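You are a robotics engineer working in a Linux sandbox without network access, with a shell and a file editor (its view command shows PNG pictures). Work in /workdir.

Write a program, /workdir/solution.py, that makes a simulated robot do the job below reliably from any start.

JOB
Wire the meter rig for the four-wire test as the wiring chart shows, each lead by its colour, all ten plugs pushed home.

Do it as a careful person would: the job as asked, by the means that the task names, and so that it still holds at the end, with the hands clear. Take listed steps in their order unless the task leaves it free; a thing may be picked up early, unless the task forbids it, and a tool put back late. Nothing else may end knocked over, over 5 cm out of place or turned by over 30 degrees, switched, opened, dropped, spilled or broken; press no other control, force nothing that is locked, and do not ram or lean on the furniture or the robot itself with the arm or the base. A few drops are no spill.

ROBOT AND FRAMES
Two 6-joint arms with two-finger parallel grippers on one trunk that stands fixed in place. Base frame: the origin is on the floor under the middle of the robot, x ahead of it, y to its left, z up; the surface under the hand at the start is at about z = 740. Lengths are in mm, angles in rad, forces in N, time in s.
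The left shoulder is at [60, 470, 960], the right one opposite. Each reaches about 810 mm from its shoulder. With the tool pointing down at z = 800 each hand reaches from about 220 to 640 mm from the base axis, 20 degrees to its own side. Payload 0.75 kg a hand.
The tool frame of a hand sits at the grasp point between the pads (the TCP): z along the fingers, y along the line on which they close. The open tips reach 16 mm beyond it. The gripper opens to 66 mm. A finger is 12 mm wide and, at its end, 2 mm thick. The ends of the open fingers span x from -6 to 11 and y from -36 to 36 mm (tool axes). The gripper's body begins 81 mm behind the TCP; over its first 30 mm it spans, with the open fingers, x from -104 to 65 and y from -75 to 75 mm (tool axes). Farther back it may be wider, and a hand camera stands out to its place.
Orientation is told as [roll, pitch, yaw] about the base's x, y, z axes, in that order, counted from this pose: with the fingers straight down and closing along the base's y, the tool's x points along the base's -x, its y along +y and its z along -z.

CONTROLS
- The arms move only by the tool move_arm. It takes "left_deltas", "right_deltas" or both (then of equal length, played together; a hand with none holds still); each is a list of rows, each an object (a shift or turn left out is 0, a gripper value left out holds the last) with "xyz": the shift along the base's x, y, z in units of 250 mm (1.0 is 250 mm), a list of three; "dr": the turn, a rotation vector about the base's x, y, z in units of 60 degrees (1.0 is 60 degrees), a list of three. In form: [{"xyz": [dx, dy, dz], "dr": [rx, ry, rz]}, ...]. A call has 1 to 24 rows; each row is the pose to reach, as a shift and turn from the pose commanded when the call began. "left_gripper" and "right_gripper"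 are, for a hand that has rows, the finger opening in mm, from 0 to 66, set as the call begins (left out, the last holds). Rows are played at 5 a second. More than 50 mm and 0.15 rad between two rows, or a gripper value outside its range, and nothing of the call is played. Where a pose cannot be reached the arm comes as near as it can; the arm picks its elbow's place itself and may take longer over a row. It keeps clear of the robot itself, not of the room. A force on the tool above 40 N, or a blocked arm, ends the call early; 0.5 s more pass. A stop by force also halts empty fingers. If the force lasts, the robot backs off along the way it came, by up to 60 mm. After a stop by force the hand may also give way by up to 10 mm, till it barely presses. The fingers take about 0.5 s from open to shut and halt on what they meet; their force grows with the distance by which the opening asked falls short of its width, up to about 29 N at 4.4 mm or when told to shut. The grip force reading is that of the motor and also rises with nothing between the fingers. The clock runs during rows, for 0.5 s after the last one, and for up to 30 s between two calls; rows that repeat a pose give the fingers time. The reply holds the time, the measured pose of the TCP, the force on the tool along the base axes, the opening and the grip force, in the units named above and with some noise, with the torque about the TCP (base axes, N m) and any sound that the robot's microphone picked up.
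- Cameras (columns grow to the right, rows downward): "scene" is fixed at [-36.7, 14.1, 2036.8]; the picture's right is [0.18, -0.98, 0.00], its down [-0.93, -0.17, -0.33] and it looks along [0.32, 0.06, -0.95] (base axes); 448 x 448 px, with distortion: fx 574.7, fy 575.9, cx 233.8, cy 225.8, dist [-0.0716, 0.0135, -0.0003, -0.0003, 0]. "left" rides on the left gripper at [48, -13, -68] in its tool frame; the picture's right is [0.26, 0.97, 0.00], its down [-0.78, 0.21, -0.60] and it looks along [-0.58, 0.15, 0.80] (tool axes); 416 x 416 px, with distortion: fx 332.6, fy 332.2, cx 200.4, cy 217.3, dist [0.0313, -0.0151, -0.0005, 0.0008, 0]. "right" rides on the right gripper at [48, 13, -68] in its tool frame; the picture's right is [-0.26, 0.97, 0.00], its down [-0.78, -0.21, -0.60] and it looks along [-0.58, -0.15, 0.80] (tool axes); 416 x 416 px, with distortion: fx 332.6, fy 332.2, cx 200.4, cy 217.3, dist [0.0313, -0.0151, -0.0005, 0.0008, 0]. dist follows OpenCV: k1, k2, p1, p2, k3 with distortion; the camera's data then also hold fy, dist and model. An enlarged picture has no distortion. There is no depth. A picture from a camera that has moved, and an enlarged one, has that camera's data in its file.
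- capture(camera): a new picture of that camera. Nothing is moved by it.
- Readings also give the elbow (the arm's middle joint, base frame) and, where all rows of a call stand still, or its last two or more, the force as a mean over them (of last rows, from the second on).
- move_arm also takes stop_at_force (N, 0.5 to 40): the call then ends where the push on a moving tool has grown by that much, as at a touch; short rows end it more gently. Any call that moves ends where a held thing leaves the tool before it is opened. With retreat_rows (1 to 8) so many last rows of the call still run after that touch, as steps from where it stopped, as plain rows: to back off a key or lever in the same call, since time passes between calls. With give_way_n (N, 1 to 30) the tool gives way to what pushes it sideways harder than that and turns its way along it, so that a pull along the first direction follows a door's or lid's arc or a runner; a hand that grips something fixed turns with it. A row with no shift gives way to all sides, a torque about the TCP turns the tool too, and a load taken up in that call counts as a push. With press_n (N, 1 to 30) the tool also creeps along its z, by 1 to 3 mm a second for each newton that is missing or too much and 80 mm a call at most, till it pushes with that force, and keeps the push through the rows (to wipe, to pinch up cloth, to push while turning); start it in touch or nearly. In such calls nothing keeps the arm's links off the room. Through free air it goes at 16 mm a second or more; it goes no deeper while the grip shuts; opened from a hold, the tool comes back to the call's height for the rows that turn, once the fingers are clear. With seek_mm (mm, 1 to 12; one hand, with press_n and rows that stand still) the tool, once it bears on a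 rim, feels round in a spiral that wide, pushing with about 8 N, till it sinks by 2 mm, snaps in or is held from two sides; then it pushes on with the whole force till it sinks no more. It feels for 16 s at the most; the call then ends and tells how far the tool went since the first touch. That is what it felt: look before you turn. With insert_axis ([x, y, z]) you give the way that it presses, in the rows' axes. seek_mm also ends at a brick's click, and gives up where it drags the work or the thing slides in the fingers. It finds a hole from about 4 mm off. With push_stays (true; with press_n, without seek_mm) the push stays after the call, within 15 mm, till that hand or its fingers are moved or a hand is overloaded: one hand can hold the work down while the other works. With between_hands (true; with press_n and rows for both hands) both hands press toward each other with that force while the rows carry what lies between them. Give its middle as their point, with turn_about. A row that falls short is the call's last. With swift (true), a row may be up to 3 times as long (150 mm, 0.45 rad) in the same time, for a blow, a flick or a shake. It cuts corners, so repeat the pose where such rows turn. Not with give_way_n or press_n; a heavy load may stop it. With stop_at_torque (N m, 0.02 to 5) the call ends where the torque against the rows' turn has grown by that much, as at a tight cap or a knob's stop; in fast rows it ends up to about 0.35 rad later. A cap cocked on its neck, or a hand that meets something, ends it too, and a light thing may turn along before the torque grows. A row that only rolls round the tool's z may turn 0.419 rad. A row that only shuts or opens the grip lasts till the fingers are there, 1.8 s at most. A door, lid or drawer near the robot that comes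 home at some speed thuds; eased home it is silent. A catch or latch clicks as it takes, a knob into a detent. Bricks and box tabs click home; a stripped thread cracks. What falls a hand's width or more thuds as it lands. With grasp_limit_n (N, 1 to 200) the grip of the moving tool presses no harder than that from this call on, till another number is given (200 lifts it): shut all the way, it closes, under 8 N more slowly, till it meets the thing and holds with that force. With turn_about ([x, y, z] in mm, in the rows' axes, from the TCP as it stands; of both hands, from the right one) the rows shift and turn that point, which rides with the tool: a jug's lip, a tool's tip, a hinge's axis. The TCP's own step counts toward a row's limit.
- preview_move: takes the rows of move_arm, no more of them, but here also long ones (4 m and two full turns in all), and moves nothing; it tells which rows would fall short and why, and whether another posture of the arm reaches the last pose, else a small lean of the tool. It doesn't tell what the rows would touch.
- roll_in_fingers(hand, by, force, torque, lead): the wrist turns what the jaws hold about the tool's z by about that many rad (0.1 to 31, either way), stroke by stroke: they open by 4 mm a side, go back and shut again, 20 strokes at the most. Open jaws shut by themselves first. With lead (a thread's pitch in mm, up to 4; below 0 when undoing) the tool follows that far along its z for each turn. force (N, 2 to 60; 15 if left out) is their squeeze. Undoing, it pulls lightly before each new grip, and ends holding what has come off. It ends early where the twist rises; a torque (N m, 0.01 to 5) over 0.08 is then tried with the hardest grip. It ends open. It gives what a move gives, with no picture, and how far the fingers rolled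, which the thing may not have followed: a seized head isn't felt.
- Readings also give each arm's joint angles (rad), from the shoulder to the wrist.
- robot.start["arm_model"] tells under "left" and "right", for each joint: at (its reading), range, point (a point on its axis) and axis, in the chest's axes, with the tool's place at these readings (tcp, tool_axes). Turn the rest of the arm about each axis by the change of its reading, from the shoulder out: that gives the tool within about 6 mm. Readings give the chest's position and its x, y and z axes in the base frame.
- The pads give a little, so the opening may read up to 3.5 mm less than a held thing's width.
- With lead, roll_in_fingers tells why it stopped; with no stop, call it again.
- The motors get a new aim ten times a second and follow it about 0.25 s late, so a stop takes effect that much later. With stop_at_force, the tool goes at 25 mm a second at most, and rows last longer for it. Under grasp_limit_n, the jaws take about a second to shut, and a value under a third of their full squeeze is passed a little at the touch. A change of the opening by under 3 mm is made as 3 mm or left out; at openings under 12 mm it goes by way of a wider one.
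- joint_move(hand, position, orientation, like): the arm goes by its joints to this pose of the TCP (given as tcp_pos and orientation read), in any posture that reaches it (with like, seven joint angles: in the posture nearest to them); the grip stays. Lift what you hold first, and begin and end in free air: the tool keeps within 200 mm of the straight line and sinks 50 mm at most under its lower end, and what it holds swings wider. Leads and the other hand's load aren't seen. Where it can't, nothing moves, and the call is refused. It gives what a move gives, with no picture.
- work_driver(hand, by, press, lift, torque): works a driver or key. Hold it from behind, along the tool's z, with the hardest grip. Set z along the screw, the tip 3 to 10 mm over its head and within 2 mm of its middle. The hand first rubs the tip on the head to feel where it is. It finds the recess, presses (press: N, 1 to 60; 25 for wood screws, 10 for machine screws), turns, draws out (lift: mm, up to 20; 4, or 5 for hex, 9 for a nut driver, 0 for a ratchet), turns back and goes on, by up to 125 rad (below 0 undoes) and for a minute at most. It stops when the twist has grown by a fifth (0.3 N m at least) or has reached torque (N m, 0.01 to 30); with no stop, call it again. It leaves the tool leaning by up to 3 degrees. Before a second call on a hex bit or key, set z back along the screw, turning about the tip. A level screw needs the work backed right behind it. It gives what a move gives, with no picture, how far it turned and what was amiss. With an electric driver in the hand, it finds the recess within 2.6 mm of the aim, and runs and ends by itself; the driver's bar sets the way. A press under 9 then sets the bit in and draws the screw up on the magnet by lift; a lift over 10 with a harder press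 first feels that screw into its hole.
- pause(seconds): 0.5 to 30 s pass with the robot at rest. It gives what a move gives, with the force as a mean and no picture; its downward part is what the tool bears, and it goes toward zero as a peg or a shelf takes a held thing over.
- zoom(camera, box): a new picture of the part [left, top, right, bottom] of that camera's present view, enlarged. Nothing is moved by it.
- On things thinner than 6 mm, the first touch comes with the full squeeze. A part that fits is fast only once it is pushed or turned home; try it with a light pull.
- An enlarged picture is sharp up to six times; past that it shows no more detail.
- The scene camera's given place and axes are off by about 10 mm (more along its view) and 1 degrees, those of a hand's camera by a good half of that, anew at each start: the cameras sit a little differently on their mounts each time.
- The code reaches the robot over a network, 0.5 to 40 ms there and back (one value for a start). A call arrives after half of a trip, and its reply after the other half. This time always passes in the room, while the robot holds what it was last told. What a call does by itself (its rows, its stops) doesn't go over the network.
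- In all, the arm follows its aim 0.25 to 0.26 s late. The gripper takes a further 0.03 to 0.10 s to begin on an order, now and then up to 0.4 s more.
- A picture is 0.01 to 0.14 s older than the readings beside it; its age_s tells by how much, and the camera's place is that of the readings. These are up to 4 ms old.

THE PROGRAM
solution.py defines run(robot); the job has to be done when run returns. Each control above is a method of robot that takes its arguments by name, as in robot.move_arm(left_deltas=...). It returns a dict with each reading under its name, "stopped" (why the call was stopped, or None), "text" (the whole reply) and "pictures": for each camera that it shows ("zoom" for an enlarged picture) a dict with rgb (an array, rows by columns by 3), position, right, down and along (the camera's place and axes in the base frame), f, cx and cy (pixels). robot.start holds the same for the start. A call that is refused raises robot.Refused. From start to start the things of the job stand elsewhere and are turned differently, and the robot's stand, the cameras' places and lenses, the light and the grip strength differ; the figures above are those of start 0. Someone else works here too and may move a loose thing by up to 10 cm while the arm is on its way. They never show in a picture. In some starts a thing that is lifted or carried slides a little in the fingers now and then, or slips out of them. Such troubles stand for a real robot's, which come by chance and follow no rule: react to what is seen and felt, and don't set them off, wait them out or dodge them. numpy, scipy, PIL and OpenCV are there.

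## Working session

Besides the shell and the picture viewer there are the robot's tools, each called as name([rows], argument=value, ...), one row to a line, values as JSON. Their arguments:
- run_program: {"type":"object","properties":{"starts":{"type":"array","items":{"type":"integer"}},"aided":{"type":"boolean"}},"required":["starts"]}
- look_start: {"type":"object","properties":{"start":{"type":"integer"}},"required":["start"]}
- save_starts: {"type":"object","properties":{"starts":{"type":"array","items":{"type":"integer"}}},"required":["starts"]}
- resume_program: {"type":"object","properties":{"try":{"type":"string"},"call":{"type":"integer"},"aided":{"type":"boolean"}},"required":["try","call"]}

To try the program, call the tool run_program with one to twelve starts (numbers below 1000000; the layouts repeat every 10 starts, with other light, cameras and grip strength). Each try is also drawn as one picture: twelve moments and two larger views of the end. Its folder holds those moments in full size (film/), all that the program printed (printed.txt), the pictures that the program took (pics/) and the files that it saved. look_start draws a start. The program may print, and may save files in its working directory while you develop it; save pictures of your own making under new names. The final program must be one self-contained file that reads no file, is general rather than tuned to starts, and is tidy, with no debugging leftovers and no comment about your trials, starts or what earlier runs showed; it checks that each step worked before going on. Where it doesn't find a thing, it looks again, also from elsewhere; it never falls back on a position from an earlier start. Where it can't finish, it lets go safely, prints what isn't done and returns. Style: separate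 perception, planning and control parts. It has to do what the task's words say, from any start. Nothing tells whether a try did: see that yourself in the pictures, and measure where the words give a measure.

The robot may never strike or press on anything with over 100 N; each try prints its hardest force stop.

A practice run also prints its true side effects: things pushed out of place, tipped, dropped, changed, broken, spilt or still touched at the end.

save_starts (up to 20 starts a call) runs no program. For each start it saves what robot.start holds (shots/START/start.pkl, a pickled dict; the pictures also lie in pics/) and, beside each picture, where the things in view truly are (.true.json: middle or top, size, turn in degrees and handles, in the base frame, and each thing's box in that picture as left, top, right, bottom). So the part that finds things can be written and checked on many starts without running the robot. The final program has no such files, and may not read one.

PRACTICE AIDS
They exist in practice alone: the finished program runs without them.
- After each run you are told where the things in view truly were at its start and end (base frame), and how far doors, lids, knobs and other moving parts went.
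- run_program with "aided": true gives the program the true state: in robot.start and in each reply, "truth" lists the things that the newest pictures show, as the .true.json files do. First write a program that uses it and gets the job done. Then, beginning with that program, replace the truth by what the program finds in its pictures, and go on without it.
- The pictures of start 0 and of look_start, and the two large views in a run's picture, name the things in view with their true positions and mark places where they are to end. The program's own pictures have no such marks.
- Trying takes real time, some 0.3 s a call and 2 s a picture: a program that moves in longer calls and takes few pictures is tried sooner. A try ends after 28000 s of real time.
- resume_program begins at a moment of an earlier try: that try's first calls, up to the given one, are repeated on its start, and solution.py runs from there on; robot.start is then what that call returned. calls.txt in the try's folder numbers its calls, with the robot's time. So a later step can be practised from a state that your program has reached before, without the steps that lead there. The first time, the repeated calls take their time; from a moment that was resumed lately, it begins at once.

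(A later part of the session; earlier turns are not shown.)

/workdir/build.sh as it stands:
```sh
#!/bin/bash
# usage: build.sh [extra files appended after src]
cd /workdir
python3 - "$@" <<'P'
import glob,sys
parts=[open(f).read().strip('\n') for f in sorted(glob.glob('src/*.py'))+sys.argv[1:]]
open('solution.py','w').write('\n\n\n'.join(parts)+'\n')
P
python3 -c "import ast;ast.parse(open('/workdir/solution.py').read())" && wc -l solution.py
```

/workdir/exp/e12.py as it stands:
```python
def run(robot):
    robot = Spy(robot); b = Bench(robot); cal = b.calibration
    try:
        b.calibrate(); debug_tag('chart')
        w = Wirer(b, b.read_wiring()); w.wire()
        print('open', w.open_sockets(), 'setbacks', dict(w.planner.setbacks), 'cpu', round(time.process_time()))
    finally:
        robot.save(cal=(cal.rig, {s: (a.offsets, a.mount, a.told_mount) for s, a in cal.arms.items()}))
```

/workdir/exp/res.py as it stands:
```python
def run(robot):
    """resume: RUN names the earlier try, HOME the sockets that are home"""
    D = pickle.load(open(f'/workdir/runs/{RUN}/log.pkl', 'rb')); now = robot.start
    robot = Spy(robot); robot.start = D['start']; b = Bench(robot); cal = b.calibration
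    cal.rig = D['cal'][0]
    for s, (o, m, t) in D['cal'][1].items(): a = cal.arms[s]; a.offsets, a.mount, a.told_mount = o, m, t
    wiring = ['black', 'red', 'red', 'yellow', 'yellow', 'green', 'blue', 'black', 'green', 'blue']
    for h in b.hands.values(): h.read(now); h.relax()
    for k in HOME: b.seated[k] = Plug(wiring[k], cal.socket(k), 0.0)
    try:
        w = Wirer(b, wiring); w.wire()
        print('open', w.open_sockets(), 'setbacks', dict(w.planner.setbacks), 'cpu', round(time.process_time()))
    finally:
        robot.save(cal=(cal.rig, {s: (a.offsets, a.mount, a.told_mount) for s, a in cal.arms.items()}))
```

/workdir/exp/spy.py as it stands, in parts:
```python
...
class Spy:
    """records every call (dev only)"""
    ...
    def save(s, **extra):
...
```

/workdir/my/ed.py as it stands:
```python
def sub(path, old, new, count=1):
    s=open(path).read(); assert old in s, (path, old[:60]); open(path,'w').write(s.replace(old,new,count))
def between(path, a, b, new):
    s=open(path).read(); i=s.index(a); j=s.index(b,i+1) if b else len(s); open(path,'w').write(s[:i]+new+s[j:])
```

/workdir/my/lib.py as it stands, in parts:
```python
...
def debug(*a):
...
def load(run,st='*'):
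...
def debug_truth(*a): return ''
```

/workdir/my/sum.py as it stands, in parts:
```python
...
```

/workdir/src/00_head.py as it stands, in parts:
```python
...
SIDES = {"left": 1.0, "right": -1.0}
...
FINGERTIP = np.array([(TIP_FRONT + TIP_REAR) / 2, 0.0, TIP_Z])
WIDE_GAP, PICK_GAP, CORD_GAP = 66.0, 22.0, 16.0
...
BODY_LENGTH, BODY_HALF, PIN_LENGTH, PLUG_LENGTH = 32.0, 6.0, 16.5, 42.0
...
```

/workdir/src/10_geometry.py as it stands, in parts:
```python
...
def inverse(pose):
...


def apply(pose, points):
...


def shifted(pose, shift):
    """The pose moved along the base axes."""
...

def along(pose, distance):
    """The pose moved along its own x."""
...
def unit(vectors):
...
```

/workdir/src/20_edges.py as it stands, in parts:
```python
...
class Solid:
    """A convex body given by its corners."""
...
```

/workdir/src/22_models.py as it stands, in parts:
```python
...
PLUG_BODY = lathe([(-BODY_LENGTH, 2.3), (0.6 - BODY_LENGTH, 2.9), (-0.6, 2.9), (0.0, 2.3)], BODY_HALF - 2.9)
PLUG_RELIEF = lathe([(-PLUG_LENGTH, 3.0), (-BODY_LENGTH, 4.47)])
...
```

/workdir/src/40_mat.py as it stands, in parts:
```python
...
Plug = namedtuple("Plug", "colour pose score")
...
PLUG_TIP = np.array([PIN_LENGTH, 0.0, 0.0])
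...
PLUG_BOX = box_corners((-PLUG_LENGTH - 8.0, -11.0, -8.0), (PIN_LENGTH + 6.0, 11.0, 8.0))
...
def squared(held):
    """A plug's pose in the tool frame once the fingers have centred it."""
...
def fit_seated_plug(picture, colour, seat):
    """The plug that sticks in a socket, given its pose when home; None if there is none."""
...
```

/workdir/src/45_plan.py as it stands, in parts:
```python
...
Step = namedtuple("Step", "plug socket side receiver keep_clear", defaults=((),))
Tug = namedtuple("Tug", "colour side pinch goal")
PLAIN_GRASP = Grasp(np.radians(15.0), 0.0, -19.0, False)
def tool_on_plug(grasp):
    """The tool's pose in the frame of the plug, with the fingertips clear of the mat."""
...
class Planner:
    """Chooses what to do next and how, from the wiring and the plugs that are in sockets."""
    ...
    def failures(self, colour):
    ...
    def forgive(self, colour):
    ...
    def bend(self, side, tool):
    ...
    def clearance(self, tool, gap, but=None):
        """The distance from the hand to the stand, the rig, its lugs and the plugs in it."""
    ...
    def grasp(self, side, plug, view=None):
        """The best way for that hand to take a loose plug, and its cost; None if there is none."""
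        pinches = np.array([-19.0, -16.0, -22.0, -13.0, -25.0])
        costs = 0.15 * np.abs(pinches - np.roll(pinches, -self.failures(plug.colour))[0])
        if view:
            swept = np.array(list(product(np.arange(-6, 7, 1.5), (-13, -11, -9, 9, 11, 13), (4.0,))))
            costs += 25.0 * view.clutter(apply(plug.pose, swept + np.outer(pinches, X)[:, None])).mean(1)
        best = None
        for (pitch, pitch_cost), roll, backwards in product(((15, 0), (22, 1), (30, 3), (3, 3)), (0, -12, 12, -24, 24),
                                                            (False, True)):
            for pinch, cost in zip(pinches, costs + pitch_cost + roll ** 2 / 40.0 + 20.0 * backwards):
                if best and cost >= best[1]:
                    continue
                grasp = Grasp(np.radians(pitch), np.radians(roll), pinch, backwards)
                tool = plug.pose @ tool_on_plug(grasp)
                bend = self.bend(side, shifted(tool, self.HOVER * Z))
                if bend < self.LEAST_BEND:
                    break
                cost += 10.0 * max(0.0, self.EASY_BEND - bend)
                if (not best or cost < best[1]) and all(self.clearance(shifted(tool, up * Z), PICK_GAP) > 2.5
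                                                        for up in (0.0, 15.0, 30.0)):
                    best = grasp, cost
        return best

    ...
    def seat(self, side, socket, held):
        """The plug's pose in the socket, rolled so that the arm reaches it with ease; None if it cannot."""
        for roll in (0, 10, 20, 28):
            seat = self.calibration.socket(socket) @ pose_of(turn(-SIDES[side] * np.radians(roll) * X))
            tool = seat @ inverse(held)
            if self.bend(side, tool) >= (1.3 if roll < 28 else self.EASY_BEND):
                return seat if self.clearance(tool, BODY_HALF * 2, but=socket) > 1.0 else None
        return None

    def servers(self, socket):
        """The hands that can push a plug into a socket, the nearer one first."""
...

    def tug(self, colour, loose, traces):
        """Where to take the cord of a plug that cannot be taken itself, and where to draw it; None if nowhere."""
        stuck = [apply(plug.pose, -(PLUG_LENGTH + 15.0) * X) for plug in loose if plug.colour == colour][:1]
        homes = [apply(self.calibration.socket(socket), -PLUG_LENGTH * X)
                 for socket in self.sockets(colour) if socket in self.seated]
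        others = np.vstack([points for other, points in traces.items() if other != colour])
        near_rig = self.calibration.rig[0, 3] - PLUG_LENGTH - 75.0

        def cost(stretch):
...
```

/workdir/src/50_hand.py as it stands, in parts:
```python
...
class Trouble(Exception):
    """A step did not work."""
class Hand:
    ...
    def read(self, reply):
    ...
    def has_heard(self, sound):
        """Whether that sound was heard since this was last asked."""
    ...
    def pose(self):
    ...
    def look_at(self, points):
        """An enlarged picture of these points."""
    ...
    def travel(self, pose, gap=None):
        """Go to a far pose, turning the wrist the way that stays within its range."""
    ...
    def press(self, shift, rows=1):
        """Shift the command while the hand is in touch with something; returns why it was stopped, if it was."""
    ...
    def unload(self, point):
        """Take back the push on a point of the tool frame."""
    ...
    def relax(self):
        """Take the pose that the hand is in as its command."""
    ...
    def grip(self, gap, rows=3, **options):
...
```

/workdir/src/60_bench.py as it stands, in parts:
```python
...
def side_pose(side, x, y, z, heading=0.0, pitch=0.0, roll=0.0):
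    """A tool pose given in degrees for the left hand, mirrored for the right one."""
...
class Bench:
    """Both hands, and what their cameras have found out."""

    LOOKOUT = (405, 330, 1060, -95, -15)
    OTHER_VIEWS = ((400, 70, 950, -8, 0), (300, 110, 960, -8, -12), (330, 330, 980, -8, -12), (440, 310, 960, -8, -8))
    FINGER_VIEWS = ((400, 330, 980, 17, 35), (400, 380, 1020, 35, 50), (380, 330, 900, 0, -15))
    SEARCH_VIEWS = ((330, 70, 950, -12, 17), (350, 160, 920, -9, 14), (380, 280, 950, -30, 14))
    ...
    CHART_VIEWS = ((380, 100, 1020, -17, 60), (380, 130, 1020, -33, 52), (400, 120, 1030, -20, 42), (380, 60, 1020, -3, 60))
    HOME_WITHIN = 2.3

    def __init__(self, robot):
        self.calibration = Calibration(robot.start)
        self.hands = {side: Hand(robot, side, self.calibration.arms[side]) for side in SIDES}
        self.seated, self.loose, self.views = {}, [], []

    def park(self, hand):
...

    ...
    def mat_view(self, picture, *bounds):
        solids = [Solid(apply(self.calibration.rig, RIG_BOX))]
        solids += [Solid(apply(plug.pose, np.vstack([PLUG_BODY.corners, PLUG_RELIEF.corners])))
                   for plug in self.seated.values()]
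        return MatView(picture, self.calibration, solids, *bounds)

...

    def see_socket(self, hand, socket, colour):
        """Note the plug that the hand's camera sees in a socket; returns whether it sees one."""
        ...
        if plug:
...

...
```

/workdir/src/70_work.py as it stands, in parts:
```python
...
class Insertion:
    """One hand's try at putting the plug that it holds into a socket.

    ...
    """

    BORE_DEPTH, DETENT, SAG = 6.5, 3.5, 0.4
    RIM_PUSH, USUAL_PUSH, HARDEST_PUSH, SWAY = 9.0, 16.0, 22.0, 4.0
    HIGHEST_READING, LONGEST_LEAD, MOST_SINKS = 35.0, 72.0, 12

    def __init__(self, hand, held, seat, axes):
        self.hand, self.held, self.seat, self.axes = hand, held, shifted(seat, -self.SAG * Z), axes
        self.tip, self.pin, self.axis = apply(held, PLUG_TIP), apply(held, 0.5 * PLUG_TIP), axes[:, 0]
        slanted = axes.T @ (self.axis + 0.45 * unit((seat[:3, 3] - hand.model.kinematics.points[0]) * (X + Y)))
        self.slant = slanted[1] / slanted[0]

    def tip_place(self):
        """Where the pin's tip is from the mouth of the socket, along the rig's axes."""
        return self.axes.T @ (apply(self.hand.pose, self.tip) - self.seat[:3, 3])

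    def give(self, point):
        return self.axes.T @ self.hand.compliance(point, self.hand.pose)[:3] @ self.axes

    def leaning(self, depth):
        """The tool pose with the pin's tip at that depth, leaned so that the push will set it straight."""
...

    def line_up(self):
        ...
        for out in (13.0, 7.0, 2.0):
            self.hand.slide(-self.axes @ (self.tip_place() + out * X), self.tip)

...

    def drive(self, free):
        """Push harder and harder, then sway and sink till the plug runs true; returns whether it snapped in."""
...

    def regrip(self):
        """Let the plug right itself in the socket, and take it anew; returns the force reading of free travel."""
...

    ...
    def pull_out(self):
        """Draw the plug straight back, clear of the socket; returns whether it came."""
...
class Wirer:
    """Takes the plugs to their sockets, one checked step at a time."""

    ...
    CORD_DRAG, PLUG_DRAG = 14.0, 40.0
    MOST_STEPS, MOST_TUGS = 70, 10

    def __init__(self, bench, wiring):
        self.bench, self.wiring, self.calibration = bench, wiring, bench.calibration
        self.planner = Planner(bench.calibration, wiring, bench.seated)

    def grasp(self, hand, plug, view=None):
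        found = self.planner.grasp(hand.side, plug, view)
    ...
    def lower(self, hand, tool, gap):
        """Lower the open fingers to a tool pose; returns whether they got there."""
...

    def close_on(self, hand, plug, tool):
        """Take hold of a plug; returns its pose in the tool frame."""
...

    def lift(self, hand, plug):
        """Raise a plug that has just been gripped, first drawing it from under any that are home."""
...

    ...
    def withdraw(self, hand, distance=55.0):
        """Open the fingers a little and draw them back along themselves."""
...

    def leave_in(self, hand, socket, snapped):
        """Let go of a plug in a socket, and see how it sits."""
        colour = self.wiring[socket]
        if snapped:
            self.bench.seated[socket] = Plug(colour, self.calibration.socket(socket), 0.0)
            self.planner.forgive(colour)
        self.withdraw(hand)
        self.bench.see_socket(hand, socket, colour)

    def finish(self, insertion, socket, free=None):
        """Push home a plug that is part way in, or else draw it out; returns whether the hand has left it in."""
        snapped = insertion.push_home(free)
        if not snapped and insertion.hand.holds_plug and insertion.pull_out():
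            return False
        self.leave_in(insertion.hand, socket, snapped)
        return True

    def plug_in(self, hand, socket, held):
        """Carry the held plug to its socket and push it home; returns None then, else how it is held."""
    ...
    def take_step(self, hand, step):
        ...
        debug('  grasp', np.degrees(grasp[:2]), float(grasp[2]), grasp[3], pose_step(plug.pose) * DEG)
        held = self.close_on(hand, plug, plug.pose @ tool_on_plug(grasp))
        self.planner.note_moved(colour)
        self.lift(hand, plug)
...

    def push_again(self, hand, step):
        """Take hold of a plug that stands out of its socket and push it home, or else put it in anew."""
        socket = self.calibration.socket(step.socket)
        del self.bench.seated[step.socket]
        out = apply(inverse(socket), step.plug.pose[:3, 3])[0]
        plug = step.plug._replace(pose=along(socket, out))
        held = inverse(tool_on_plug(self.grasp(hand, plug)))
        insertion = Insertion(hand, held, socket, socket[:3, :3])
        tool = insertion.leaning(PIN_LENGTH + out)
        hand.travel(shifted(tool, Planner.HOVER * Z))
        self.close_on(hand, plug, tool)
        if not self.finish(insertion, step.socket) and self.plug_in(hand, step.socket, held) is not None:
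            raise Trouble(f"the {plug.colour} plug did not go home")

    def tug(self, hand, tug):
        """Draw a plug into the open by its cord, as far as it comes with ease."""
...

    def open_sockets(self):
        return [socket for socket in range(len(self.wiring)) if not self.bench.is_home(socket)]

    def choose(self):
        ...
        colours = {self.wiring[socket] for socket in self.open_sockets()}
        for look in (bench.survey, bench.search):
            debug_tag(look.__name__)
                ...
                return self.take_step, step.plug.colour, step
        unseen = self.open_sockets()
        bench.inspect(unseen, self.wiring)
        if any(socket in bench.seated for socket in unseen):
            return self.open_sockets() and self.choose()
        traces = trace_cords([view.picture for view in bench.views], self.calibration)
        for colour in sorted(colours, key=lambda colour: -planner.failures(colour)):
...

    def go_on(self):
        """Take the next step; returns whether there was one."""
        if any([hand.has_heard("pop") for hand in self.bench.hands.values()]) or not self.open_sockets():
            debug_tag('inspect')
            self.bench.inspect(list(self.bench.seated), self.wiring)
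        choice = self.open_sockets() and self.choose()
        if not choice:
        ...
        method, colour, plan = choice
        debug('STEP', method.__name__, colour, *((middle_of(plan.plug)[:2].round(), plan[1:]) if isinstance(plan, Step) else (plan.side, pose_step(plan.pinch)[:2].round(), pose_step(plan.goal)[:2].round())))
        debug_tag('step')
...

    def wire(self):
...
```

```bash
cd /workdir; python3 my/pushreg2.py; grep -n "push\|enter\|STEP" runs/025_start12/dbg.txt | sed -n 1,70p | cut -c1-170
```

```text
z [1.8] 0.39 0.88
z tilt [1.26 0.46] 0.33 0.88
z N [1.45 0.04] 0.36 0.88
z tilt N [ 1.26  0.49 -0.  ] 0.33 0.88
z tilt N Fz [ 1.31  0.46 -0.01 -0.02] 0.33 0.88
offset 0.02 1.53
bend [-2.4   1.61] 1.5
bend left [-2.66  2.19 -0.89] 1.45
bend tip0 [-1.76  1.63  0.75] 1.33
bend angerr [-1.64  1.23  0.58] 0.75
bend z0 [-3.84  1.27 -1.23] 0.99
angle error in free air -0.31 2.25 [ 0.67 -1.31] tip0 -0.89 0.92 [-0.02 -0.86]
0 l0:+0.3 l1:-1.1 l2:-1.8 l3:-0.7 l4:-4.6! l5:-0.3! l5:-0.2 r6:-0.3 r7:+0.5 r8:+0.7 r9:+0.5
1 l0:+2.2 l1:+0.6 l2:+0.4 l3:+0.1 l4:+0.5 l5:+0.8 l6:+0.5 r7:+1.3 r8:+0.8 r9:+2.3
3 l0:+1.8 l1:+0.7 l2:+0.4 l3:-0.5 l4:-0.7 l5:-1.3 r6:+0.8 r7:-0.5 r8:+0.6 r9:+0.6
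7 l0:+2.1 l1:+0.5 l2:+1.3 l3:-1.6 l4:+0.9 l5:+0.4 r6:+0.8 r7:+1.2 r8:-0.1 r9:-0.4
11 l0:+2.6! l0:+2.1! l0:+1.4! l0:+2.1 l1:+0.6 l2:+0.6 l3:+0.7 l4:-0.2 l5:-6.1 l6:+0.5 r7:-0.3 r8:+1.0 r9:+1.2
12 l0:-5.2! l1:-4.6! l1:+0.1! l1:-0.2 l2:-0.5 l3:-0.8! l4:-0.4 l5:+0.1 r6:+1.4 r7:+0.1 r8:+1.1 r9:+0.7
14 l0:+2.1 l1:+0.7 l2:+0.8 l3:+0.1 l4:-0.1 l5:-0.3 l6:-0.3! r7:-0.7 r8:-0.2 r9:+0.3
15 l0:+0.9 l1:+0.8 l2:+0.2 l3:-0.3 l4:-0.3 l5:-4.5 l6:-2.1 r7:-0.4 r8:+0.3 r9:+0.7
16 l0:+1.7 l1:-0.3 l2:+0.4 l3:-1.2 l4:-0.1 l5:-2.6 l6:-0.4 r7:+1.1 r8:-0.2 r9:+0.0
18 l0:+2.9 l1:-0.5 l2:-4.2 l3:-0.5 l4:-0.1 l5:-0.2 l6:+0.8! r8:+0.0 r9:+0.3
27:[127] STEP take_step black [397. 175.] (None, 'left', 'left', {'blue', 'green', 'red'})
35:[162] STEP take_step red [367. -55.] (1, 'left', 'left', ())
51:[193]    enter -18.7 N 0.0 [-0.33  0.24] [-9.3  5.8  2.4] T483,224,774 p-1 w1
52:[194]    enter -17.1 N 0.3 [0.45 0.72] [-8.1  6.   1.9] T484,225,774 p-1 w1
53:[195]    enter -15.2 N 0.4 [0.46 0.55] [-9.7  7.1  2.3] T487,225,774 p-1 w1
54:[196]    enter -13.4 N 0.4 [-0.61  0.15] [-10.2   6.9   2.6] T488,224,774 p-1 w1
55:[197]    enter -12.1 N 1.0 [0.07 0.18] [-10.5   6.6   1.3] T489,225,774 p-1 w1
56:[198]    enter -11.6 N 2.0 [-0.12  0.22] [-11.5   6.9   2.3] T490,225,773 p-1 w1
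57:[199]    enter -11.1 N 3.0 [-0.13 -0.07] [-13.3   7.4   2.5] T491,225,773 p-1 w1
58:[200]    enter -10.1 N 3.7 [-0.05  0.08] [-12.    4.3   4. ] T491,225,774 p-1 w1
59:[201]    enter -9.1 N 4.4 [-0.29 -0.26] [-15.9   8.3   6.1] T492,225,773 p-1 w1
60:[201]    push -9.1 N 6.9 [-1.98 -3.91  0.  ] [-15.9   8.3   6.1]  T492,225,773 p-1 w1
61:[202]    push -6.7 N 4.6 [0.91 0.09 0.33] [-13.6   5.4   2.1]  T495,225,774 p-1 w0
62:[203]    push -5.7 N 4.4 [-0.39  0.59  0.21] [-13.4   6.7   1.6]  T496,225,774 p-1 w0
63:[204]    push -5.7 N 5.5 [-0.89  2.79  0.24] [-14.5   7.2  -0.6]  T496,225,774 p-1 w0
64:[205]    push -5.7 N 6.7 [-0.38  1.59  1.1 ] [-15.7   6.7   0.6]  T496,225,774 p1 w0
65:[206]    push -4.9 N 9.3 [-0.98  1.88  1.12] [-18.3   7.3   0.3]  T496,225,774 p1 w0
66:[207]    push -4.6 N 9.9 [-2.08  1.28  1.01] [-18.9   8.4   0.9]  T497,225,774 p1 w1
67:[208]    push -4.3 N 8.0 [-0.78  0.78  0.89] [-17.    7.1   1.4]  T497,225,774 p1 w0
68:[209]    push -4.0 N 12.9 [-1.77 -0.13  0.83] [-21.9   8.1   2.3]  T497,225,775 p1 w0
69:[210]    push -3.9 N 13.9 [-3.96 -1.03  0.78] [-22.9  10.3   3.2]  T497,225,775 p1 w1
70:[211]    push -3.0 N 17.1 [-1.86 -3.73  0.56] [-26.1   8.2   5.9]  T498,225,775 p2 w0
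71:[212]    push -2.5 N 18.6 [-3.65 -3.54  0.46] [-27.6  10.    5.7]  T498,225,775 p1 w1
72:[213]    push -2.6 N 19.5 [-3.55 -1.74  0.52] [-28.5   9.9   3.9]  T499,225,775 p2 w0
73:[214]    push -2.2 N 15.6 [ 1.04 -1.13  0.48] [-24.6   5.3   3.3]  T499,225,775 p2 w0
74:[215]    push -1.7 N 20.0 [-4.95 -0.74  0.13] [-29.   11.3   2.9]  T499,225,775 p2 w0
75:[216]    push -1.0 N 22.6 [-4.94 -2.75 -0.21] [-31.6  11.3   4.9]  T500,225,775 p1 w0
76:[217]    push 0.9 N 11.9 [ 5.83 -4.02 -0.79] [-21.    0.5   6.2]  T500,225,774 p0 w0
77:[218]    push 0.9 N 21.1 [-2.05 -0.94 -0.89] [-30.1   8.4   3.1]  T500,225,774 p0 w0
78:[219]    push 0.9 N 20.5 [-2.25 -1.34 -0.81] [-29.5   8.6   3.5]  T500,225,774 p0 w0
79:[220]    push 1.1 N 22.6 [-6.84 -2.55 -1.15] [-31.6  13.2   4.7]  T500,225,774 p0 w1
80:[221]    push 1.2 N 19.9 [-4.85 -4.34 -1.33] [-28.9  11.2   6.5]  T500,224,774 p0 w1
81:[222]    push 1.2 N 23.8 [-6.24 -3.05 -1.43] [-32.8  12.6   5.2]  T500,224,774 p0 w1
82:[223]    push 2.4 N 12.4 [ 3.93 -5.72 -2.12] [-21.5   2.4   7.9]  T500,225,774 p-1 w1
83:[224]    push 2.5 N 21.5 [-1.04 -3.44 -2.23] [-30.5   7.4   5.6]  T501,225,774 p-1 w1
84:[225]    push 2.6 N 24.9 [-4.04 -4.35 -2.33] [-33.9  10.4   6.5]  T501,225,773 p-1 w1
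85:[226]    push 2.6 N 18.8 [-2.75 -5.54 -2.39] [-27.8   9.1   7.7]  T501,225,773 p-2 w1
86:[227]    push 2.8 N 24.4 [-9.84 -5.85 -2.45] [-33.4  16.2   8. ]  T501,225,773 p-2 w1
87:[228]    push 4.4 N 9.5 [ 3.13 -8.82 -2.54] [-18.6   3.2  11. ]  T501,225,773 p-2 w1
88:[228]   pushed N 9.5 [-18.6   3.2  11. ] 21.8  bend 1.68 sways 12 None
89:[235]    push -2.8 N -3.1 [ 0.59 -1.39  0.  ] [-7.1  5.1  4.1]  T500,224,774 p-1 w2
90:[236]    push -2.7 N 2.2 [-1.59 -0.5   0.  ] [-12.4   7.3   3.2]  T500,224,774 p-1 w1
91:[237]    push -2.7 N -2.3 [ 2.49  0.31 -0.13] [-7.9  3.2  2.4]  T500,225,774 p-1 w1
92:[238]    push -2.9 N 2.0 [-1.1   1.8  -0.08] [-12.2   6.8   0.9]  T500,224,774 p0 w1
93:[239]    push -2.8 N 0.3 [ 1.6   3.8  -0.03] [-10.5   4.1  -1.1]  T500,225,774 p0 w1
94:[240]    push -2.9 N 4.8 [-2.99  2.09  0.18] [-15.    8.7   0.6]  T500,225,774 p0 w1
95:[241]    push -2.7 N 4.1 [ 0.41 -0.31 -0.04] [-14.3   5.3   3. ]  T500,225,774 p0 w1
96:[242]    push -2.9 N 7.8 [-1.48  1.88 -0.04] [-18.    7.2   0.8]  T500,225,774 p1 w1
97:[243]    push -2.8 N 10.2 [-2.67  0.68 -0.08] [-20.4   8.4   2. ]  T500,225,774 p1 w1
98:[244]    push -2.8 N 9.6 [-0.88  3.28 -0.09] [-19.8   6.6  -0.6]  T500,225,774 p1 w1
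99:[245]    push -2.6 N 13.8 [-3.87  1.97 -0.3 ] [-24.    9.6   0.7]  T500,225,775 p1 w0
100:[246]    push -2.5 N 16.7 [-2.56 -0.43 -0.58] [-26.9   8.3   3.1]  T500,225,775 p2 w0
101:[247]    push -2.5 N 17.4 [-4.06  0.87 -0.61] [-27.6   9.8   1.8]  T500,225,775 p2 w0
102:[248]    push -2.4 N 16.5 [-0.96  1.67 -0.65] [-26.7   6.7   1. ]  T500,225,775 p2 w0
103:[249]    push -2.5 N 19.1 [-3.05  3.36 -0.65] [-29.3   8.8  -0.7]  T500,225,775 p2 w0
104:[250]    push -2.5 N 18.0 [-2.86  5.76 -0.58] [-28.2   8.6  -3.1]  T500,225,775 p2 w0
105:[251]    push -2.4 N 19.4 [-2.45  6.76 -0.65] [-29.6   8.2  -4.1]  T500,225,775 p2 w0
106:[252]    push -2.6 N 19.8 [-1.85  9.06 -0.53] [-30.    7.6  -6.4]  T500,225,775 p3 w0
107:[253]    push -2.5 N 22.5 [-4.05  7.56 -0.81] [-32.7   9.8  -4.9]  T500,225,775 p3 w0
108:[254]    push -2.3 N 19.3 [ 2.05  1.66 -1.11] [-29.5   3.7   1. ]  T500,225,775 p2 w0
109:[255]    push -2.0 N 26.8 [-3.03  2.65 -1.11] [-37.    8.8   0. ]  T500,225,775 p2 w0
110:[256]    push -1.5 N 14.4 [ 1.04 -0.83 -1.14] [-24.6   4.7   3.5]  T500,225,775 p2 w0
111:[257]    push -1.5 N 24.3 [-7.44  0.35 -1.46] [-34.5  13.2   2.3]  T500,225,775 p2 w1
112:[258]    push -1.4 N 18.2 [-4.25 -1.54 -1.43] [-28.4  10.    4.2]  T500,225,775 p2 w1
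113:[259]    push -1.3 N 19.3 [-5.05 -2.04 -1.53] [-29.5  10.8   4.7]  T500,225,775 p2 w1
114:[260]    push -0.6 N 18.7 [ 0.85 -3.04 -1.93] [-28.9   4.9   5.7]  T500,225,775 p1 w1
115:[261]    push -0.5 N 24.6 [-2.94 -0.85 -2.16] [-34.8   8.7   3.5]  T500,225,774 p1 w0
116:[262]    push -0.1 N 20.4 [-0.25 -4.34 -2.37] [-30.6   6.    7. ]  T500,225,774 p0 w0
117:[263]    push 1.0 N 26.0 [-8.53 -2.55 -2.81] [-36.2  14.3   5.2]  T500,225,774 p0 w1
118:[263]   pushed N 26.0 [-36.2  14.3   5.2] 39.3  bend 1.71 sways 10 None
```

```bash
cd /workdir; grep -n "'T'\|T=" my/pushdata.py | cut -c1-260; cp -r src src_bak25; cat > /tmp/p1.py <<'E'
exec(open('my/ed.py').read())
p='src/70_work.py'
between(p,'    BORE_DEPTH, DETENT, SAG','    def give(self','''    BORE_DEPTH, DETENT, SAG = 6.5, 3.5, 0.4
    RIM_PUSH, USUAL_PUSH, HARDEST_PUSH, SWAY, BOB = 9.0, 16.0, 22.0, 4.0, 1.2
    HIGHEST_READING, LONGEST_LEAD = 35.0, 72.0

    def __init__(self, hand, held, seat, axes):
        self.hand, self.held, self.seat, self.axes = hand, held, shifted(seat, -self.SAG * Z), axes
        self.tip, self.pin, self.axis = apply(held, PLUG_TIP), apply(held, 0.5 * PLUG_TIP), axes[:, 0]
        self.pinch = apply(held, apply(inverse(held), FINGERTIP) * X)
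        slanted = axes.T @ (self.axis + 0.45 * unit((seat[:3, 3] - hand.model.kinematics.points[0]) * (X + Y)))
        self.slant = slanted[1] / slanted[0]

    def place(self, point):
        """Where a point of the tool frame is from the mouth of the socket, along the rig's axes."""
        return self.axes.T @ (apply(self.hand.pose, point) - self.seat[:3, 3])

''')
between(p,'    def drive(self, free)','    def regrip','''    def drive(self, free, most_stalls=13):
        """Push harder and harder with the plug level, then sway and bob till it runs true; returns whether it snapped in."""
        hand, give, stalls = self.hand, self.give(self.pin), 0
        level = np.clip(1.3 - 1.06 * hand.angles[2], -0.8, 0.2)
        hand.has_heard("snap")
        for _ in range(40):
            force = self.axes.T @ (free - hand.force)
            high = self.place(self.pinch)[2] - level + self.BOB * np.sin(0.5 * stalls)
            debug(f'   push {self.place(self.tip)[0] - PIN_LENGTH:.1f} N {force[0]:.1f}', np.r_[force[1:], self.place(self.pinch)[2], high], hand.force, hand.heard, debug_truth(hand))
            if "snap" in hand.heard or stalls > most_stalls or abs(high) > 4.0:
                break
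            room = min(self.HARDEST_PUSH - force[0], self.HIGHEST_READING - np.linalg.norm(hand.force),
                       (self.LONGEST_LEAD - hand.lead) / 3.0)
            stalls += bool(stalls or room < 2.0)
            more, aside = min(0.7 * room, 1.5), self.slant * force[0] + self.SWAY * np.sin(stalls) - force[1]
            shift = self.axes @ give @ (more, self.slant * more + np.clip(0.7 * aside, -3.5, 3.5), 0.0)
            sink = np.clip(1.8 * high, -1.5 * (force[0] > 13.0), 2.5)
            if hand.press(shift - sink * Z):
                break
        debug('  pushed', f'N {force[0]:.1f}', hand.force, np.linalg.norm(hand.force).round(1), hand.heard, 'bend', hand.angles[2].round(2), 'sways', stalls, hand.reply['stopped'] and 'STOP')
        hand.unload(self.pin)
        return hand.has_heard("snap")

''')
s=open(p).read().replace('self.tip_place()','self.place(self.tip)'); open(p,'w').write(s)

between(p,'    def leave_in(self','    def finish','''    def leave_in(self, hand, socket, snapped):
        """Let go of a plug in a socket; one that has not just snapped in is looked at."""
        colour = self.wiring[socket]
        if snapped:
            self.bench.seated[socket] = 0.0
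            self.bench.snapped.add(socket)
            self.planner.forgive(colour)
        self.withdraw(hand)
        if not snapped:
            self.bench.see_socket(hand, socket, colour)

''')
between(p,'    def push_again(self','    def tug(self','''    def push_again(self, hand, step):
        """Take hold of a plug that stands out of its socket and push it home, or else put it in anew."""
        self.pushes[step.socket] += 1
        out, socket = self.bench.seated.pop(step.socket), self.calibration.socket(step.socket)
        held = inverse(tool_on_plug(self.grasp(hand, step.plug)))
        insertion = Insertion(hand, held, socket, socket[:3, :3])
        tool = insertion.leaning(PIN_LENGTH - out)
        hand.travel(shifted(tool, Planner.HOVER * Z))
        self.close_on(hand, step.plug, tool)
        if step.socket in self.bench.snapped:
            self.leave_in(hand, step.socket, insertion.drive(insertion.regrip(), most_stalls=3))
        elif not self.finish(insertion, step.socket) and self.plug_in(hand, step.socket, held) is not None:
            raise Trouble(f"the {step.plug.colour} plug did not go home")

''')
between(p,'    def open_sockets(self','        for look in (bench.survey','''    def empty_sockets(self):
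        return [socket for socket in range(len(self.wiring)) if socket not in self.bench.seated]

    def to_push_again(self):
        return [socket for socket in self.bench.seated
                if not self.bench.is_home(socket) and self.pushes[socket] < self.MOST_PUSHES]

    def choose(self):
        """The method to go on with, the lead it deals with and its plan; None if there is none."""
        bench, planner = self.bench, self.planner
        for socket in self.to_push_again():
            side, plug = planner.servers(socket)[0], Plug(self.wiring[socket], bench.seated_pose(socket), 1.0)
            return self.push_again, plug.colour, Step(plug, socket, side, side)
        empty = self.empty_sockets()
        colours = {self.wiring[socket] for socket in empty}
        if not empty:
            return None
''')
sub(p,'''        unseen = self.open_sockets()
        bench.inspect(unseen, self.wiring)
        if any(socket in bench.seated for socket in unseen):
            return self.open_sockets() and self.choose()
''','''        bench.inspect(empty, self.wiring)
        if self.empty_sockets() != empty:
            return self.choose()
''')
sub(p,'''        if any([hand.has_heard("pop") for hand in self.bench.hands.values()]) or not self.open_sockets():
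''','''        popped = any([hand.has_heard("pop") for hand in self.bench.hands.values()])
        if popped or not (self.empty_sockets() or self.to_push_again()):
''')
sub(p,'choice = self.open_sockets() and self.choose()','choice = self.choose()')
sub(p,'MOST_STEPS, MOST_TUGS = 70, 10','MOST_STEPS, MOST_TUGS, MOST_PUSHES = 70, 10, 3')
sub(p,'''        self.planner = Planner(bench.calibration, wiring, bench.seated)
''','''        self.planner = Planner(bench.calibration, wiring, bench.seated)
        self.pushes = Counter()
''')
p='src/60_bench.py'
sub(p,'    HOME_WITHIN = 2.3\n','    SURELY_HOME, HOME_WITHIN, CATCH_WITHIN = 0.3, 0.8, 4.5\n')
sub(p,'self.seated, self.loose, self.views = {}, [], []','self.seated, self.snapped, self.loose, self.views = {}, set(), [], []')
sub(p,'''    """Both hands, and what their cameras have found out."""''','''    """Both hands, and what their cameras and ears have found out.

    seated tells for each socket with a plug in it how far that plug stands out.
    """''')
sub(p,'''        solids += [Solid(apply(plug.pose, np.vstack([PLUG_BODY.corners, PLUG_RELIEF.corners])))
                   for plug in self.seated.values()]''','''        solids += [Solid(apply(self.seated_pose(socket), np.vstack([PLUG_BODY.corners, PLUG_RELIEF.corners])))
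                   for socket in self.seated]''')
s=open(p).read(); s=s[:s.index('    def see_socket(self')]+'''    def see_socket(self, hand, socket, colour, views=()):
        """Note what is in a socket, as seen from where the hand is, or from as many of these views as it takes."""
        seat, outs = self.calibration.socket(socket), []
        for view in views or (None,):
            if view:
                hand.travel(seat @ side_pose(hand.side, *view), gap=WIDE_GAP)
            plug = fit_seated_plug(hand.look_at(apply(seat, PLUG_BOX * 1.2)), colour, seat)
            if plug:
                outs.append(-apply(inverse(seat), plug.pose[:3, 3])[0])
                if np.mean(outs) < self.SURELY_HOME:
                    break
        self.seated.pop(socket, None)
        if outs:
            self.seated[socket] = np.median(outs)
        if views and self.seated.get(socket, np.inf) > self.CATCH_WITHIN:
            self.snapped.discard(socket)

    def inspect(self, sockets, wiring):
        """See what is in these sockets, each with the nearer hand."""
        for hand in self.hands.values():
            sign = SIDES[hand.side]
            own = [socket for socket in sockets if sign * self.calibration.socket(socket)[1, 3] > 0]
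            for socket in sorted(own, key=lambda socket: sign * socket):
                self.see_socket(hand, socket, wiring[socket], self.SOCKET_VIEWS)
            if own:
                self.park(hand)

    def seated_pose(self, socket):
        return along(self.calibration.socket(socket), -self.seated[socket])

    def is_home(self, socket):
        """Whether a plug has snapped into the socket and is not seen to stand out."""
        return socket in self.snapped and self.seated.get(socket, np.inf) < self.HOME_WITHIN
'''; open(p,'w').write(s)
p='src/45_plan.py'
sub(p,'''        pinches = np.array([-19.0, -16.0, -22.0, -13.0, -25.0])
        costs = 0.15 * np.abs(pinches - np.roll(pinches, -self.failures(plug.colour))[0])
''','''        pinches = np.array([-19.0, -22.0, -16.0, -25.0, -13.0])
        costs = 0.15 * np.abs(pinches - pinches[self.failures(plug.colour) % 4]) + 1.0 * (pinches > -15.0)
''')
sub(p,'(30, 3), (3, 3))','(30, 3), (3, 7))')
sub(p,'''            if self.bend(side, tool) >= (1.3 if roll < 28 else self.EASY_BEND):
                return seat if self.clearance(tool, BODY_HALF * 2, but=socket) > 1.0 else None
        return None
''','''            bend = self.bend(side, tool)
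            if bend >= self.EASY_BEND and self.clearance(tool, BODY_HALF * 2, but=socket) > 1.0:
                best = seat
                if bend >= 1.3:
                    break
        return best
''')
sub(p,'''        for roll in (0, 10, 20, 28):
            seat =''','''        best = None
        for roll in (0, 10, 20, 28):
            seat =''')
for f in ('exp/e12.py','exp/res.py'):
    sub(f,"w.open_sockets()","[k for k in range(10) if not b.is_home(k)], 'pushes', dict(w.pushes)")
sub('exp/res.py',"b.seated[k] = Plug(wiring[k], cal.socket(k), 0.0)","b.seated[k] = 0.0; b.snapped.add(k)")
E
python3 /tmp/p1.py; grep -n "seated" src/*.py | grep -v "^src/60\|^src/70" | cut -c1-160; python3 my/sum.py 025 11 12 | cut -c1-900
```

```text
13:            T=inverse(cal.socket(sock))@arm.tool(ang); ft=apply(T,FINGERTIP); tr=min([t for t in o['truth'] if t['name'].endswith('plug')],key=lambda t:np.linalg.norm(t['centre']-arm.tool(ang)[:3,3]))
14:            cur.append(dict(run=run,st=st,sock=sock,side=side,i=int(m[1]),kind=m[2],depth=float(m[3]),N=float(m[4]),lat=[float(v) for v in m[5].split()],F=[float(v) for v in m[6].split()],x=int(m[7]),p=float(m[8]),w=float(m[9]),T=T,ft=ft,ang=ang,tr=tr))
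src/22_models.py:61:def plug_edges(colour, seated=False):
src/22_models.py:62:    """A plug's silhouette; of one that is seated, only what stands clear of the socket."""
src/22_models.py:63:    solids = [PLUG_BODY, PLUG_RELIEF] + [PLUG_PIN] * (not seated)
src/22_models.py:75:            if seated:
src/40_mat.py:126:def outline_scores(picture, colour, poses, seated=False):
src/40_mat.py:129:    edges = pick_edges(plug_edges(colour, seated)(eye), slice(None, None, 3))
src/40_mat.py:220:def fit_seated_plug(picture, colour, seat):
src/40_mat.py:223:    scores = outline_scores(picture, colour, poses, seated=True)
src/40_mat.py:225:    fit = fit_edges([(picture, plug_edges(colour, seated=True))], likeliest, (3.0, 0.7, 0.4, 0.2, 0.02, 0.02),
src/40_mat.py:228:    debug('  seated', colour, round(scores.max(), 2), pose_step(inverse(seat) @ pose) * DEG, round(fit.share, 2))
src/45_plan.py:32:    def __init__(self, calibration, wiring, seated):
src/45_plan.py:33:        self.calibration, self.wiring, self.seated = calibration, wiring, seated
src/45_plan.py:59:                  for socket in self.seated if socket != but]
src/45_plan.py:155:        urgency = {colour: 400.0 * any(socket in self.seated for socket in self.sockets(colour))
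src/45_plan.py:173:        sockets = [socket for socket in self.sockets(colour) if socket not in self.seated]
src/45_plan.py:226:        for socket in set(self.sockets(step.plug.colour)) & set(self.seated):
src/45_plan.py:252:                 for socket in self.sockets(colour) if socket in self.seated]
025_start11 
  127 R1l B>l R2l B>l[304:fingers do not get down to blue pl] B>l B9r B6l G>l G8r G5l Y>r Y3l Y>r Y4l
  845 K0l(jam907)(jam936)(jam962)(jam1015)(jam1053)(jam1092)(jam1145)(jam1179)(jam1207) K>l[1283:left arm was stopped: stopped in r] K>l K7r
025_start12 
  127 K>l R1l(jam228)(jam263)(jam298) AGAIN R1l(jam355)(jam391)(jam416)(jam478)(jam509)(jam540) AGAIN R1l(jam601)(jam633)(jam661) AGAIN R1l R2l B9r B6l[888:blue did not go into its socket] K>r B6r K>l G>l G8r G5l
  1199 Y>l K>l K>l K7r K0l(jam1433) Y4l[1488:fingers do not get down to yellow ] Y4l[1518:left arm was stopped: stopped in r] Y4l(rim) TUG(yellow@1652)[1666:something holds left hand back] Y3l[1689:fingers shut to 1.3 mm instead of ] Y3l[1722:something holds left hand back] Y3l(jam1798) AGAIN R1l(jam1889)(STOP)(jam1925)(jam1955)(STOP)(pop)
```

```bash
cd /workdir; cat > /tmp/p2.py <<'E'
exec(open('my/ed.py').read())
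p='src/70_work.py'
between(p,'    def push_again(self','    def tug(self','''    def push_again(self, hand, push):
        """Take hold of a plug that stands out of its socket and push it home, or else put it in anew."""
        socket, colour = push.socket, self.wiring[push.socket]
        self.pushes[socket] += 1
        held = inverse(tool_on_plug(PLAIN_GRASP))
        seat = self.planner.seat(hand.side, socket, held)
        if seat is None:
            raise Trouble(f"the {hand.side} hand cannot reach the {colour} plug in its socket")
        insertion = Insertion(hand, held, seat, self.calibration.rig[:3, :3])
        tool = insertion.leaning(PIN_LENGTH - self.bench.seated[socket])
        hand.travel(shifted(tool, Planner.HOVER * Z))
        self.close_on(hand, colour, tool)
        if socket in self.bench.snapped:
            self.leave_in(hand, socket, insertion.drive(insertion.regrip(), most_stalls=3))
        elif not self.finish(insertion, socket) and self.plug_in(hand, socket, held) is not None:
            raise Trouble(f"the {colour} plug did not go home")

''')
between(p,'    def close_on(self','    def lift(self','''    def close_on(self, hand, colour, tool):
        """Take hold of a plug."""
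        if not self.lower(hand, tool, PICK_GAP):
            raise Trouble(f"the fingers do not get down to the {colour} plug")
        hand.grip(0.0, rows=4)
        debug('  gap', hand.gap)
        if not hand.holds_plug:
            raise Trouble(f"the fingers shut to {hand.gap:.1f} mm instead of on the {colour} plug")

''')
sub(p,'''        held = self.close_on(hand, plug, plug.pose @ tool_on_plug(grasp))
''','''        self.close_on(hand, colour, plug.pose @ tool_on_plug(grasp))
        held = squared(inverse(hand.pose) @ plug.pose)
''')
sub(p,'''insertion.pull_out():
            return False
''','''insertion.pull_out():
            self.bench.seated.pop(socket, None)
            return False
''')
sub(p,'''            side, plug = planner.servers(socket)[0], Plug(self.wiring[socket], bench.seated_pose(socket), 1.0)
            return self.push_again, plug.colour, Step(plug, socket, side, side)
''','''            return self.push_again, self.wiring[socket], Push(socket, planner.servers(socket)[0])
''')
sub(p,"if isinstance(plan, Step) else (plan.side,","if isinstance(plan, Step) else plan if isinstance(plan, Push) else (plan.side,")
sub('src/45_plan.py','''Tug = namedtuple''','''Push = namedtuple("Push", "socket side")
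Tug = namedtuple''')
E
python3 /tmp/p2.py; cat my/sum.py; sed -n 155,166p runs/025_start12/calls.txt | cut -c1-100; grep -n "STEP" runs/025_start11/dbg.txt | cut -c1-100; grep -n "STEP" runs/024_start0/dbg.txt | cut -c1-100
```

```text
import sys,re,glob
for d in sorted(glob.glob(f'/workdir/runs/{int(sys.argv[1]):03d}_start*')):
    if len(sys.argv)>2 and d.split('start')[-1] not in sys.argv[2:]: continue
    out=[]
    for l in open(d+'/dbg.txt'):
        n=l.split(']')[0][1:]
        m=re.search(r'STEP (\w+) (\w+) \[.*?\] \((\w+), .(\w)',l)
        if m: out.append(f"\n  {n}" *(len(out)%14==0 or 0)+f" {'AGAIN ' if m[1]=='push_again' else ''}{'K' if m[2]=='black' else m[2][0].upper()}{'>' if m[3]=='None' else m[3]}{m[4]}")
        elif 'STEP tug' in l: out.append(f" TUG({l.split()[3]}@{n})")
        elif 'TROUBLE' in l: out[-1]+=f"[{n}:{re.sub(r'the |plug ','',l.split('TROUBLE')[1].strip())[:34]}]"
        elif 'pushed' in l: out[-1]+=('' if 'snap' in l else f'(jam{n})')+('(STOP)' if 'STOP' in l else '')+('(pop)' if 'pop' in l else '')
        elif '  rim' in l: out[-1]+='(rim)'
    print(d.split('/')[-1],''.join(out))
155 113.8 s zoom
156 113.9 s zoom
157 113.9 s zoom
158 113.9 s zoom
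159 114.1 s zoom
160 114.1 s zoom
161 114.2 s zoom
162 114.2 s zoom
163 121.7 s move_arm
164 121.7 s zoom
165 123.8 s move_arm
166 123.9 s zoom
27:[127] STEP take_step red [431.  -9.] (1, 'left', 'left', ())
66:[195] STEP take_step blue [432. 177.] (None, 'left', 'left', {'red'})
74:[226] STEP take_step red [373.  13.] (2, 'left', 'left', ())
112:[293] STEP take_step blue [375. 135.] (None, 'left', 'right', ())
118:[316] STEP take_step blue [375. 140.] (None, 'left', 'right', ())
126:[352] STEP take_step blue [359. -47.] (9, 'right', 'right', ())
163:[416] STEP take_step blue [391. 133.] (6, 'left', 'left', ())
198:[480] STEP take_step green [486. 328.] (None, 'left', 'right', ())
206:[522] STEP take_step green [428. -45.] (8, 'right', 'right', ())
239:[581] STEP take_step green [408. 286.] (5, 'left', 'left', ())
275:[648] STEP take_step yellow [ 458. -168.] (None, 'right', 'left', ())
283:[686] STEP take_step yellow [345.  73.] (3, 'left', 'left', ())
317:[748] STEP take_step yellow [ 398. -143.] (None, 'right', 'left', ())
325:[785] STEP take_step yellow [432.  70.] (4, 'left', 'left', ())
359:[845] STEP take_step black [444. 210.] (0, 'left', 'left', ())
669:[1259] STEP take_step black [472. 272.] (None, 'left', 'right', ())
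679:[1295] STEP take_step black [415.  71.] (None, 'left', 'right', ())
687:[1329] STEP take_step black [319.  64.] (7, 'right', 'right', ())
28:[129] STEP take_step black [398. 145.] (None, 'left', 'left', {'green', 'blue', 'red'})
36:[162] STEP take_step black [419. 202.] (None, 'left', 'left', {'green', 'blue', 'red'})
44:[195] STEP take_step red [398. -42.] (1, 'left', 'left', ())
83:[259] STEP take_step red [376. -67.] (2, 'left', 'left', ())
119:[325] STEP take_step yellow [ 471. -166.] (None, 'right', 'right', {'green', 'blue', 'black'})
127:[358] STEP take_step blue [435.  35.] (9, 'right', 'right', ())
163:[422] STEP take_step blue [412.  82.] (6, 'left', 'right', ())
173:[466] STEP take_step blue [418. -40.] (6, 'right', 'right', ())
210:[530] STEP take_step green [426. 289.] (None, 'left', 'right', ())
218:[571] STEP take_step green [413. -57.] (8, 'right', 'right', ())
256:[635] STEP take_step green [351. 238.] (5, 'left', 'left', ())
333:[778] STEP take_step black [377.   9.] (None, 'left', 'left', {'green'})
341:[811] STEP take_step green [420.  38.] (5, 'left', 'left', ())
375:[871] STEP take_step black [335.  65.] (7, 'right', 'right', ())
410:[935] STEP take_step black [340.  77.] (0, 'left', 'left', ())
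457:[1019] STEP take_step yellow [ 416. -220.] (None, 'right', 'left', ())
465:[1056] STEP take_step yellow [368.  48.] (3, 'left', 'left', ())
500:[1118] STEP take_step yellow [ 342. -136.] (4, 'left', 'left', ())
```

```bash
cd /workdir; cat > exp/res.py <<'E'
def run(robot):
    """resume: CASES = (run, call, sockets that are home, steps)"""
    now = robot.start
    def clock(run, call): return float([l for l in open(f'/workdir/runs/{run}/calls.txt') if l.split()[0] == str(call)][0].split()[1])
    RUN, call, HOME, steps = min(CASES, key=lambda c: abs(clock(*c[:2]) - now['clock']))
    D = pickle.load(open(f'/workdir/runs/{RUN}/log.pkl', 'rb'))
    robot = Spy(robot); robot.start = D['start']; b = Bench(robot); cal = b.calibration
    cal.rig = D['cal'][0]
    for s, (o, m, t) in D['cal'][1].items(): a = cal.arms[s]; a.offsets, a.mount, a.told_mount = o, m, t
    wiring = ['black', 'red', 'red', 'yellow', 'yellow', 'green', 'blue', 'black', 'green', 'blue']
    last = [o for name, kw, o, tag in D['log'][:call] if name == 'move_arm'][-1]
    for h in b.hands.values(): h.read(now if 'left_tcp_pos' in now else last); h.relax()
    for k in HOME: b.seated[k] = 0.0; b.snapped.add(k)
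    try:
        w = Wirer(b, wiring); w.MOST_STEPS = steps; w.wire()
        print(RUN, 'open', [k for k in range(10) if not b.is_home(k)], 'pushes', dict(w.pushes), 'setbacks', dict(w.planner.setbacks), 'cpu', round(time.process_time()))
    finally:
        robot.save(cal=(cal.rig, {s: (a.offsets, a.mount, a.told_mount) for s, a in cal.arms.items()}))
E
cat > exp/par.py <<'E'
CASES = [('025_start12', 162, [], 2), ('025_start11', 845, [1,2,3,4,5,6,8,9], 5), ('024_start0', 635, [1,2,6,8,9], 2)]
E
sed -i "s/        elif 'STEP tug' in l/        elif 'STEP push_again' in l: out.append(' AGAIN'+l.split('push_again')[1].strip().replace('Push',''))\n        elif 'STEP tug' in l/" my/sum.py
./build.sh exp/spy.py exp/par.py exp/res.py
```

```text
2119 solution.py
```

resume_program(try="025_start12", call=162, aided=true)

```text
start 12: the program ran to its end; ended at 233 s after 126 calls; force stops 0; side effects: none; picture: runs/026_start12/film.png
truly, at the start (base frame, mm): black patch lead middle [312.0, 97.0, 743.0]; black plug middle [408.0, 177.0, 746.0], turned -62.0 degrees; black plug middle [436.0, 120.0, 746.0], turned -71.0 degrees; red patch lead middle [280.0, -133.0, 742.0]; red plug middle [377.0, -53.0, 746.0], turned -66.0 degrees; red plug middle [404.0, -112.0, 746.0], turned -66.0 degrees; yellow patch lead middle [362.0, -91.0, 747.0]; yellow plug middle [486.0, -104.0, 746.0], turned -113.0 degrees; yellow plug middle [461.0, -163.0, 746.0], turned -113.0 degrees; green patch lead middle [337.0, 279.0, 742.0]; green plug middle [451.0, 331.0, 746.0], turned -80.0 degrees; green plug middle [462.0, 268.0, 746.0], turned -80.0 degrees; blue patch lead middle [296.0, 20.0, 743.0]; blue plug middle [414.0, 56.0, 746.0], turned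 -87.0 degrees; blue plug middle [420.0, -7.0, 746.0], turned -90.0 degrees; wiring chart middle [764.0, 87.0, 873.0], turned -94.0 degrees
truly, at the end (base frame, mm): black patch lead middle [316.0, 172.0, 744.0]; black plug middle [392.0, 293.0, 747.0], turned -61.0 degrees; black plug middle [458.0, 134.0, 746.0], turned -81.0 degrees; red patch lead middle [383.0, 199.0, 757.0]; red plug middle [502.0, 225.0, 774.0], turned -90.0 degrees; red plug middle [502.0, 163.0, 774.0], turned -91.0 degrees; yellow patch lead middle [421.0, 203.0, 763.0]; yellow plug middle [506.0, 117.0, 747.0], turned -165.0 degrees; yellow plug middle [376.0, 63.0, 752.0], turned 167.0 degrees; green patch lead middle [337.0, 279.0, 742.0]; green plug middle [451.0, 331.0, 746.0], turned -80.0 degrees; green plug middle [462.0, 268.0, 746.0], turned -80.0 degrees; blue patch lead middle [302.0, 84.0, 744.0]; blue plug middle [410.0, 58.0, 748.0], turned -126.0 degrees; blue plug middle [411.0, 10.0, 747.0], turned -118.0 degrees; steel bridge middle [355.0, -485.0, 745.0], turned -86.0 degrees
025_start12 open [0, 3, 4, 5, 6, 7, 8, 9] pushes {} setbacks {} cpu 14
```

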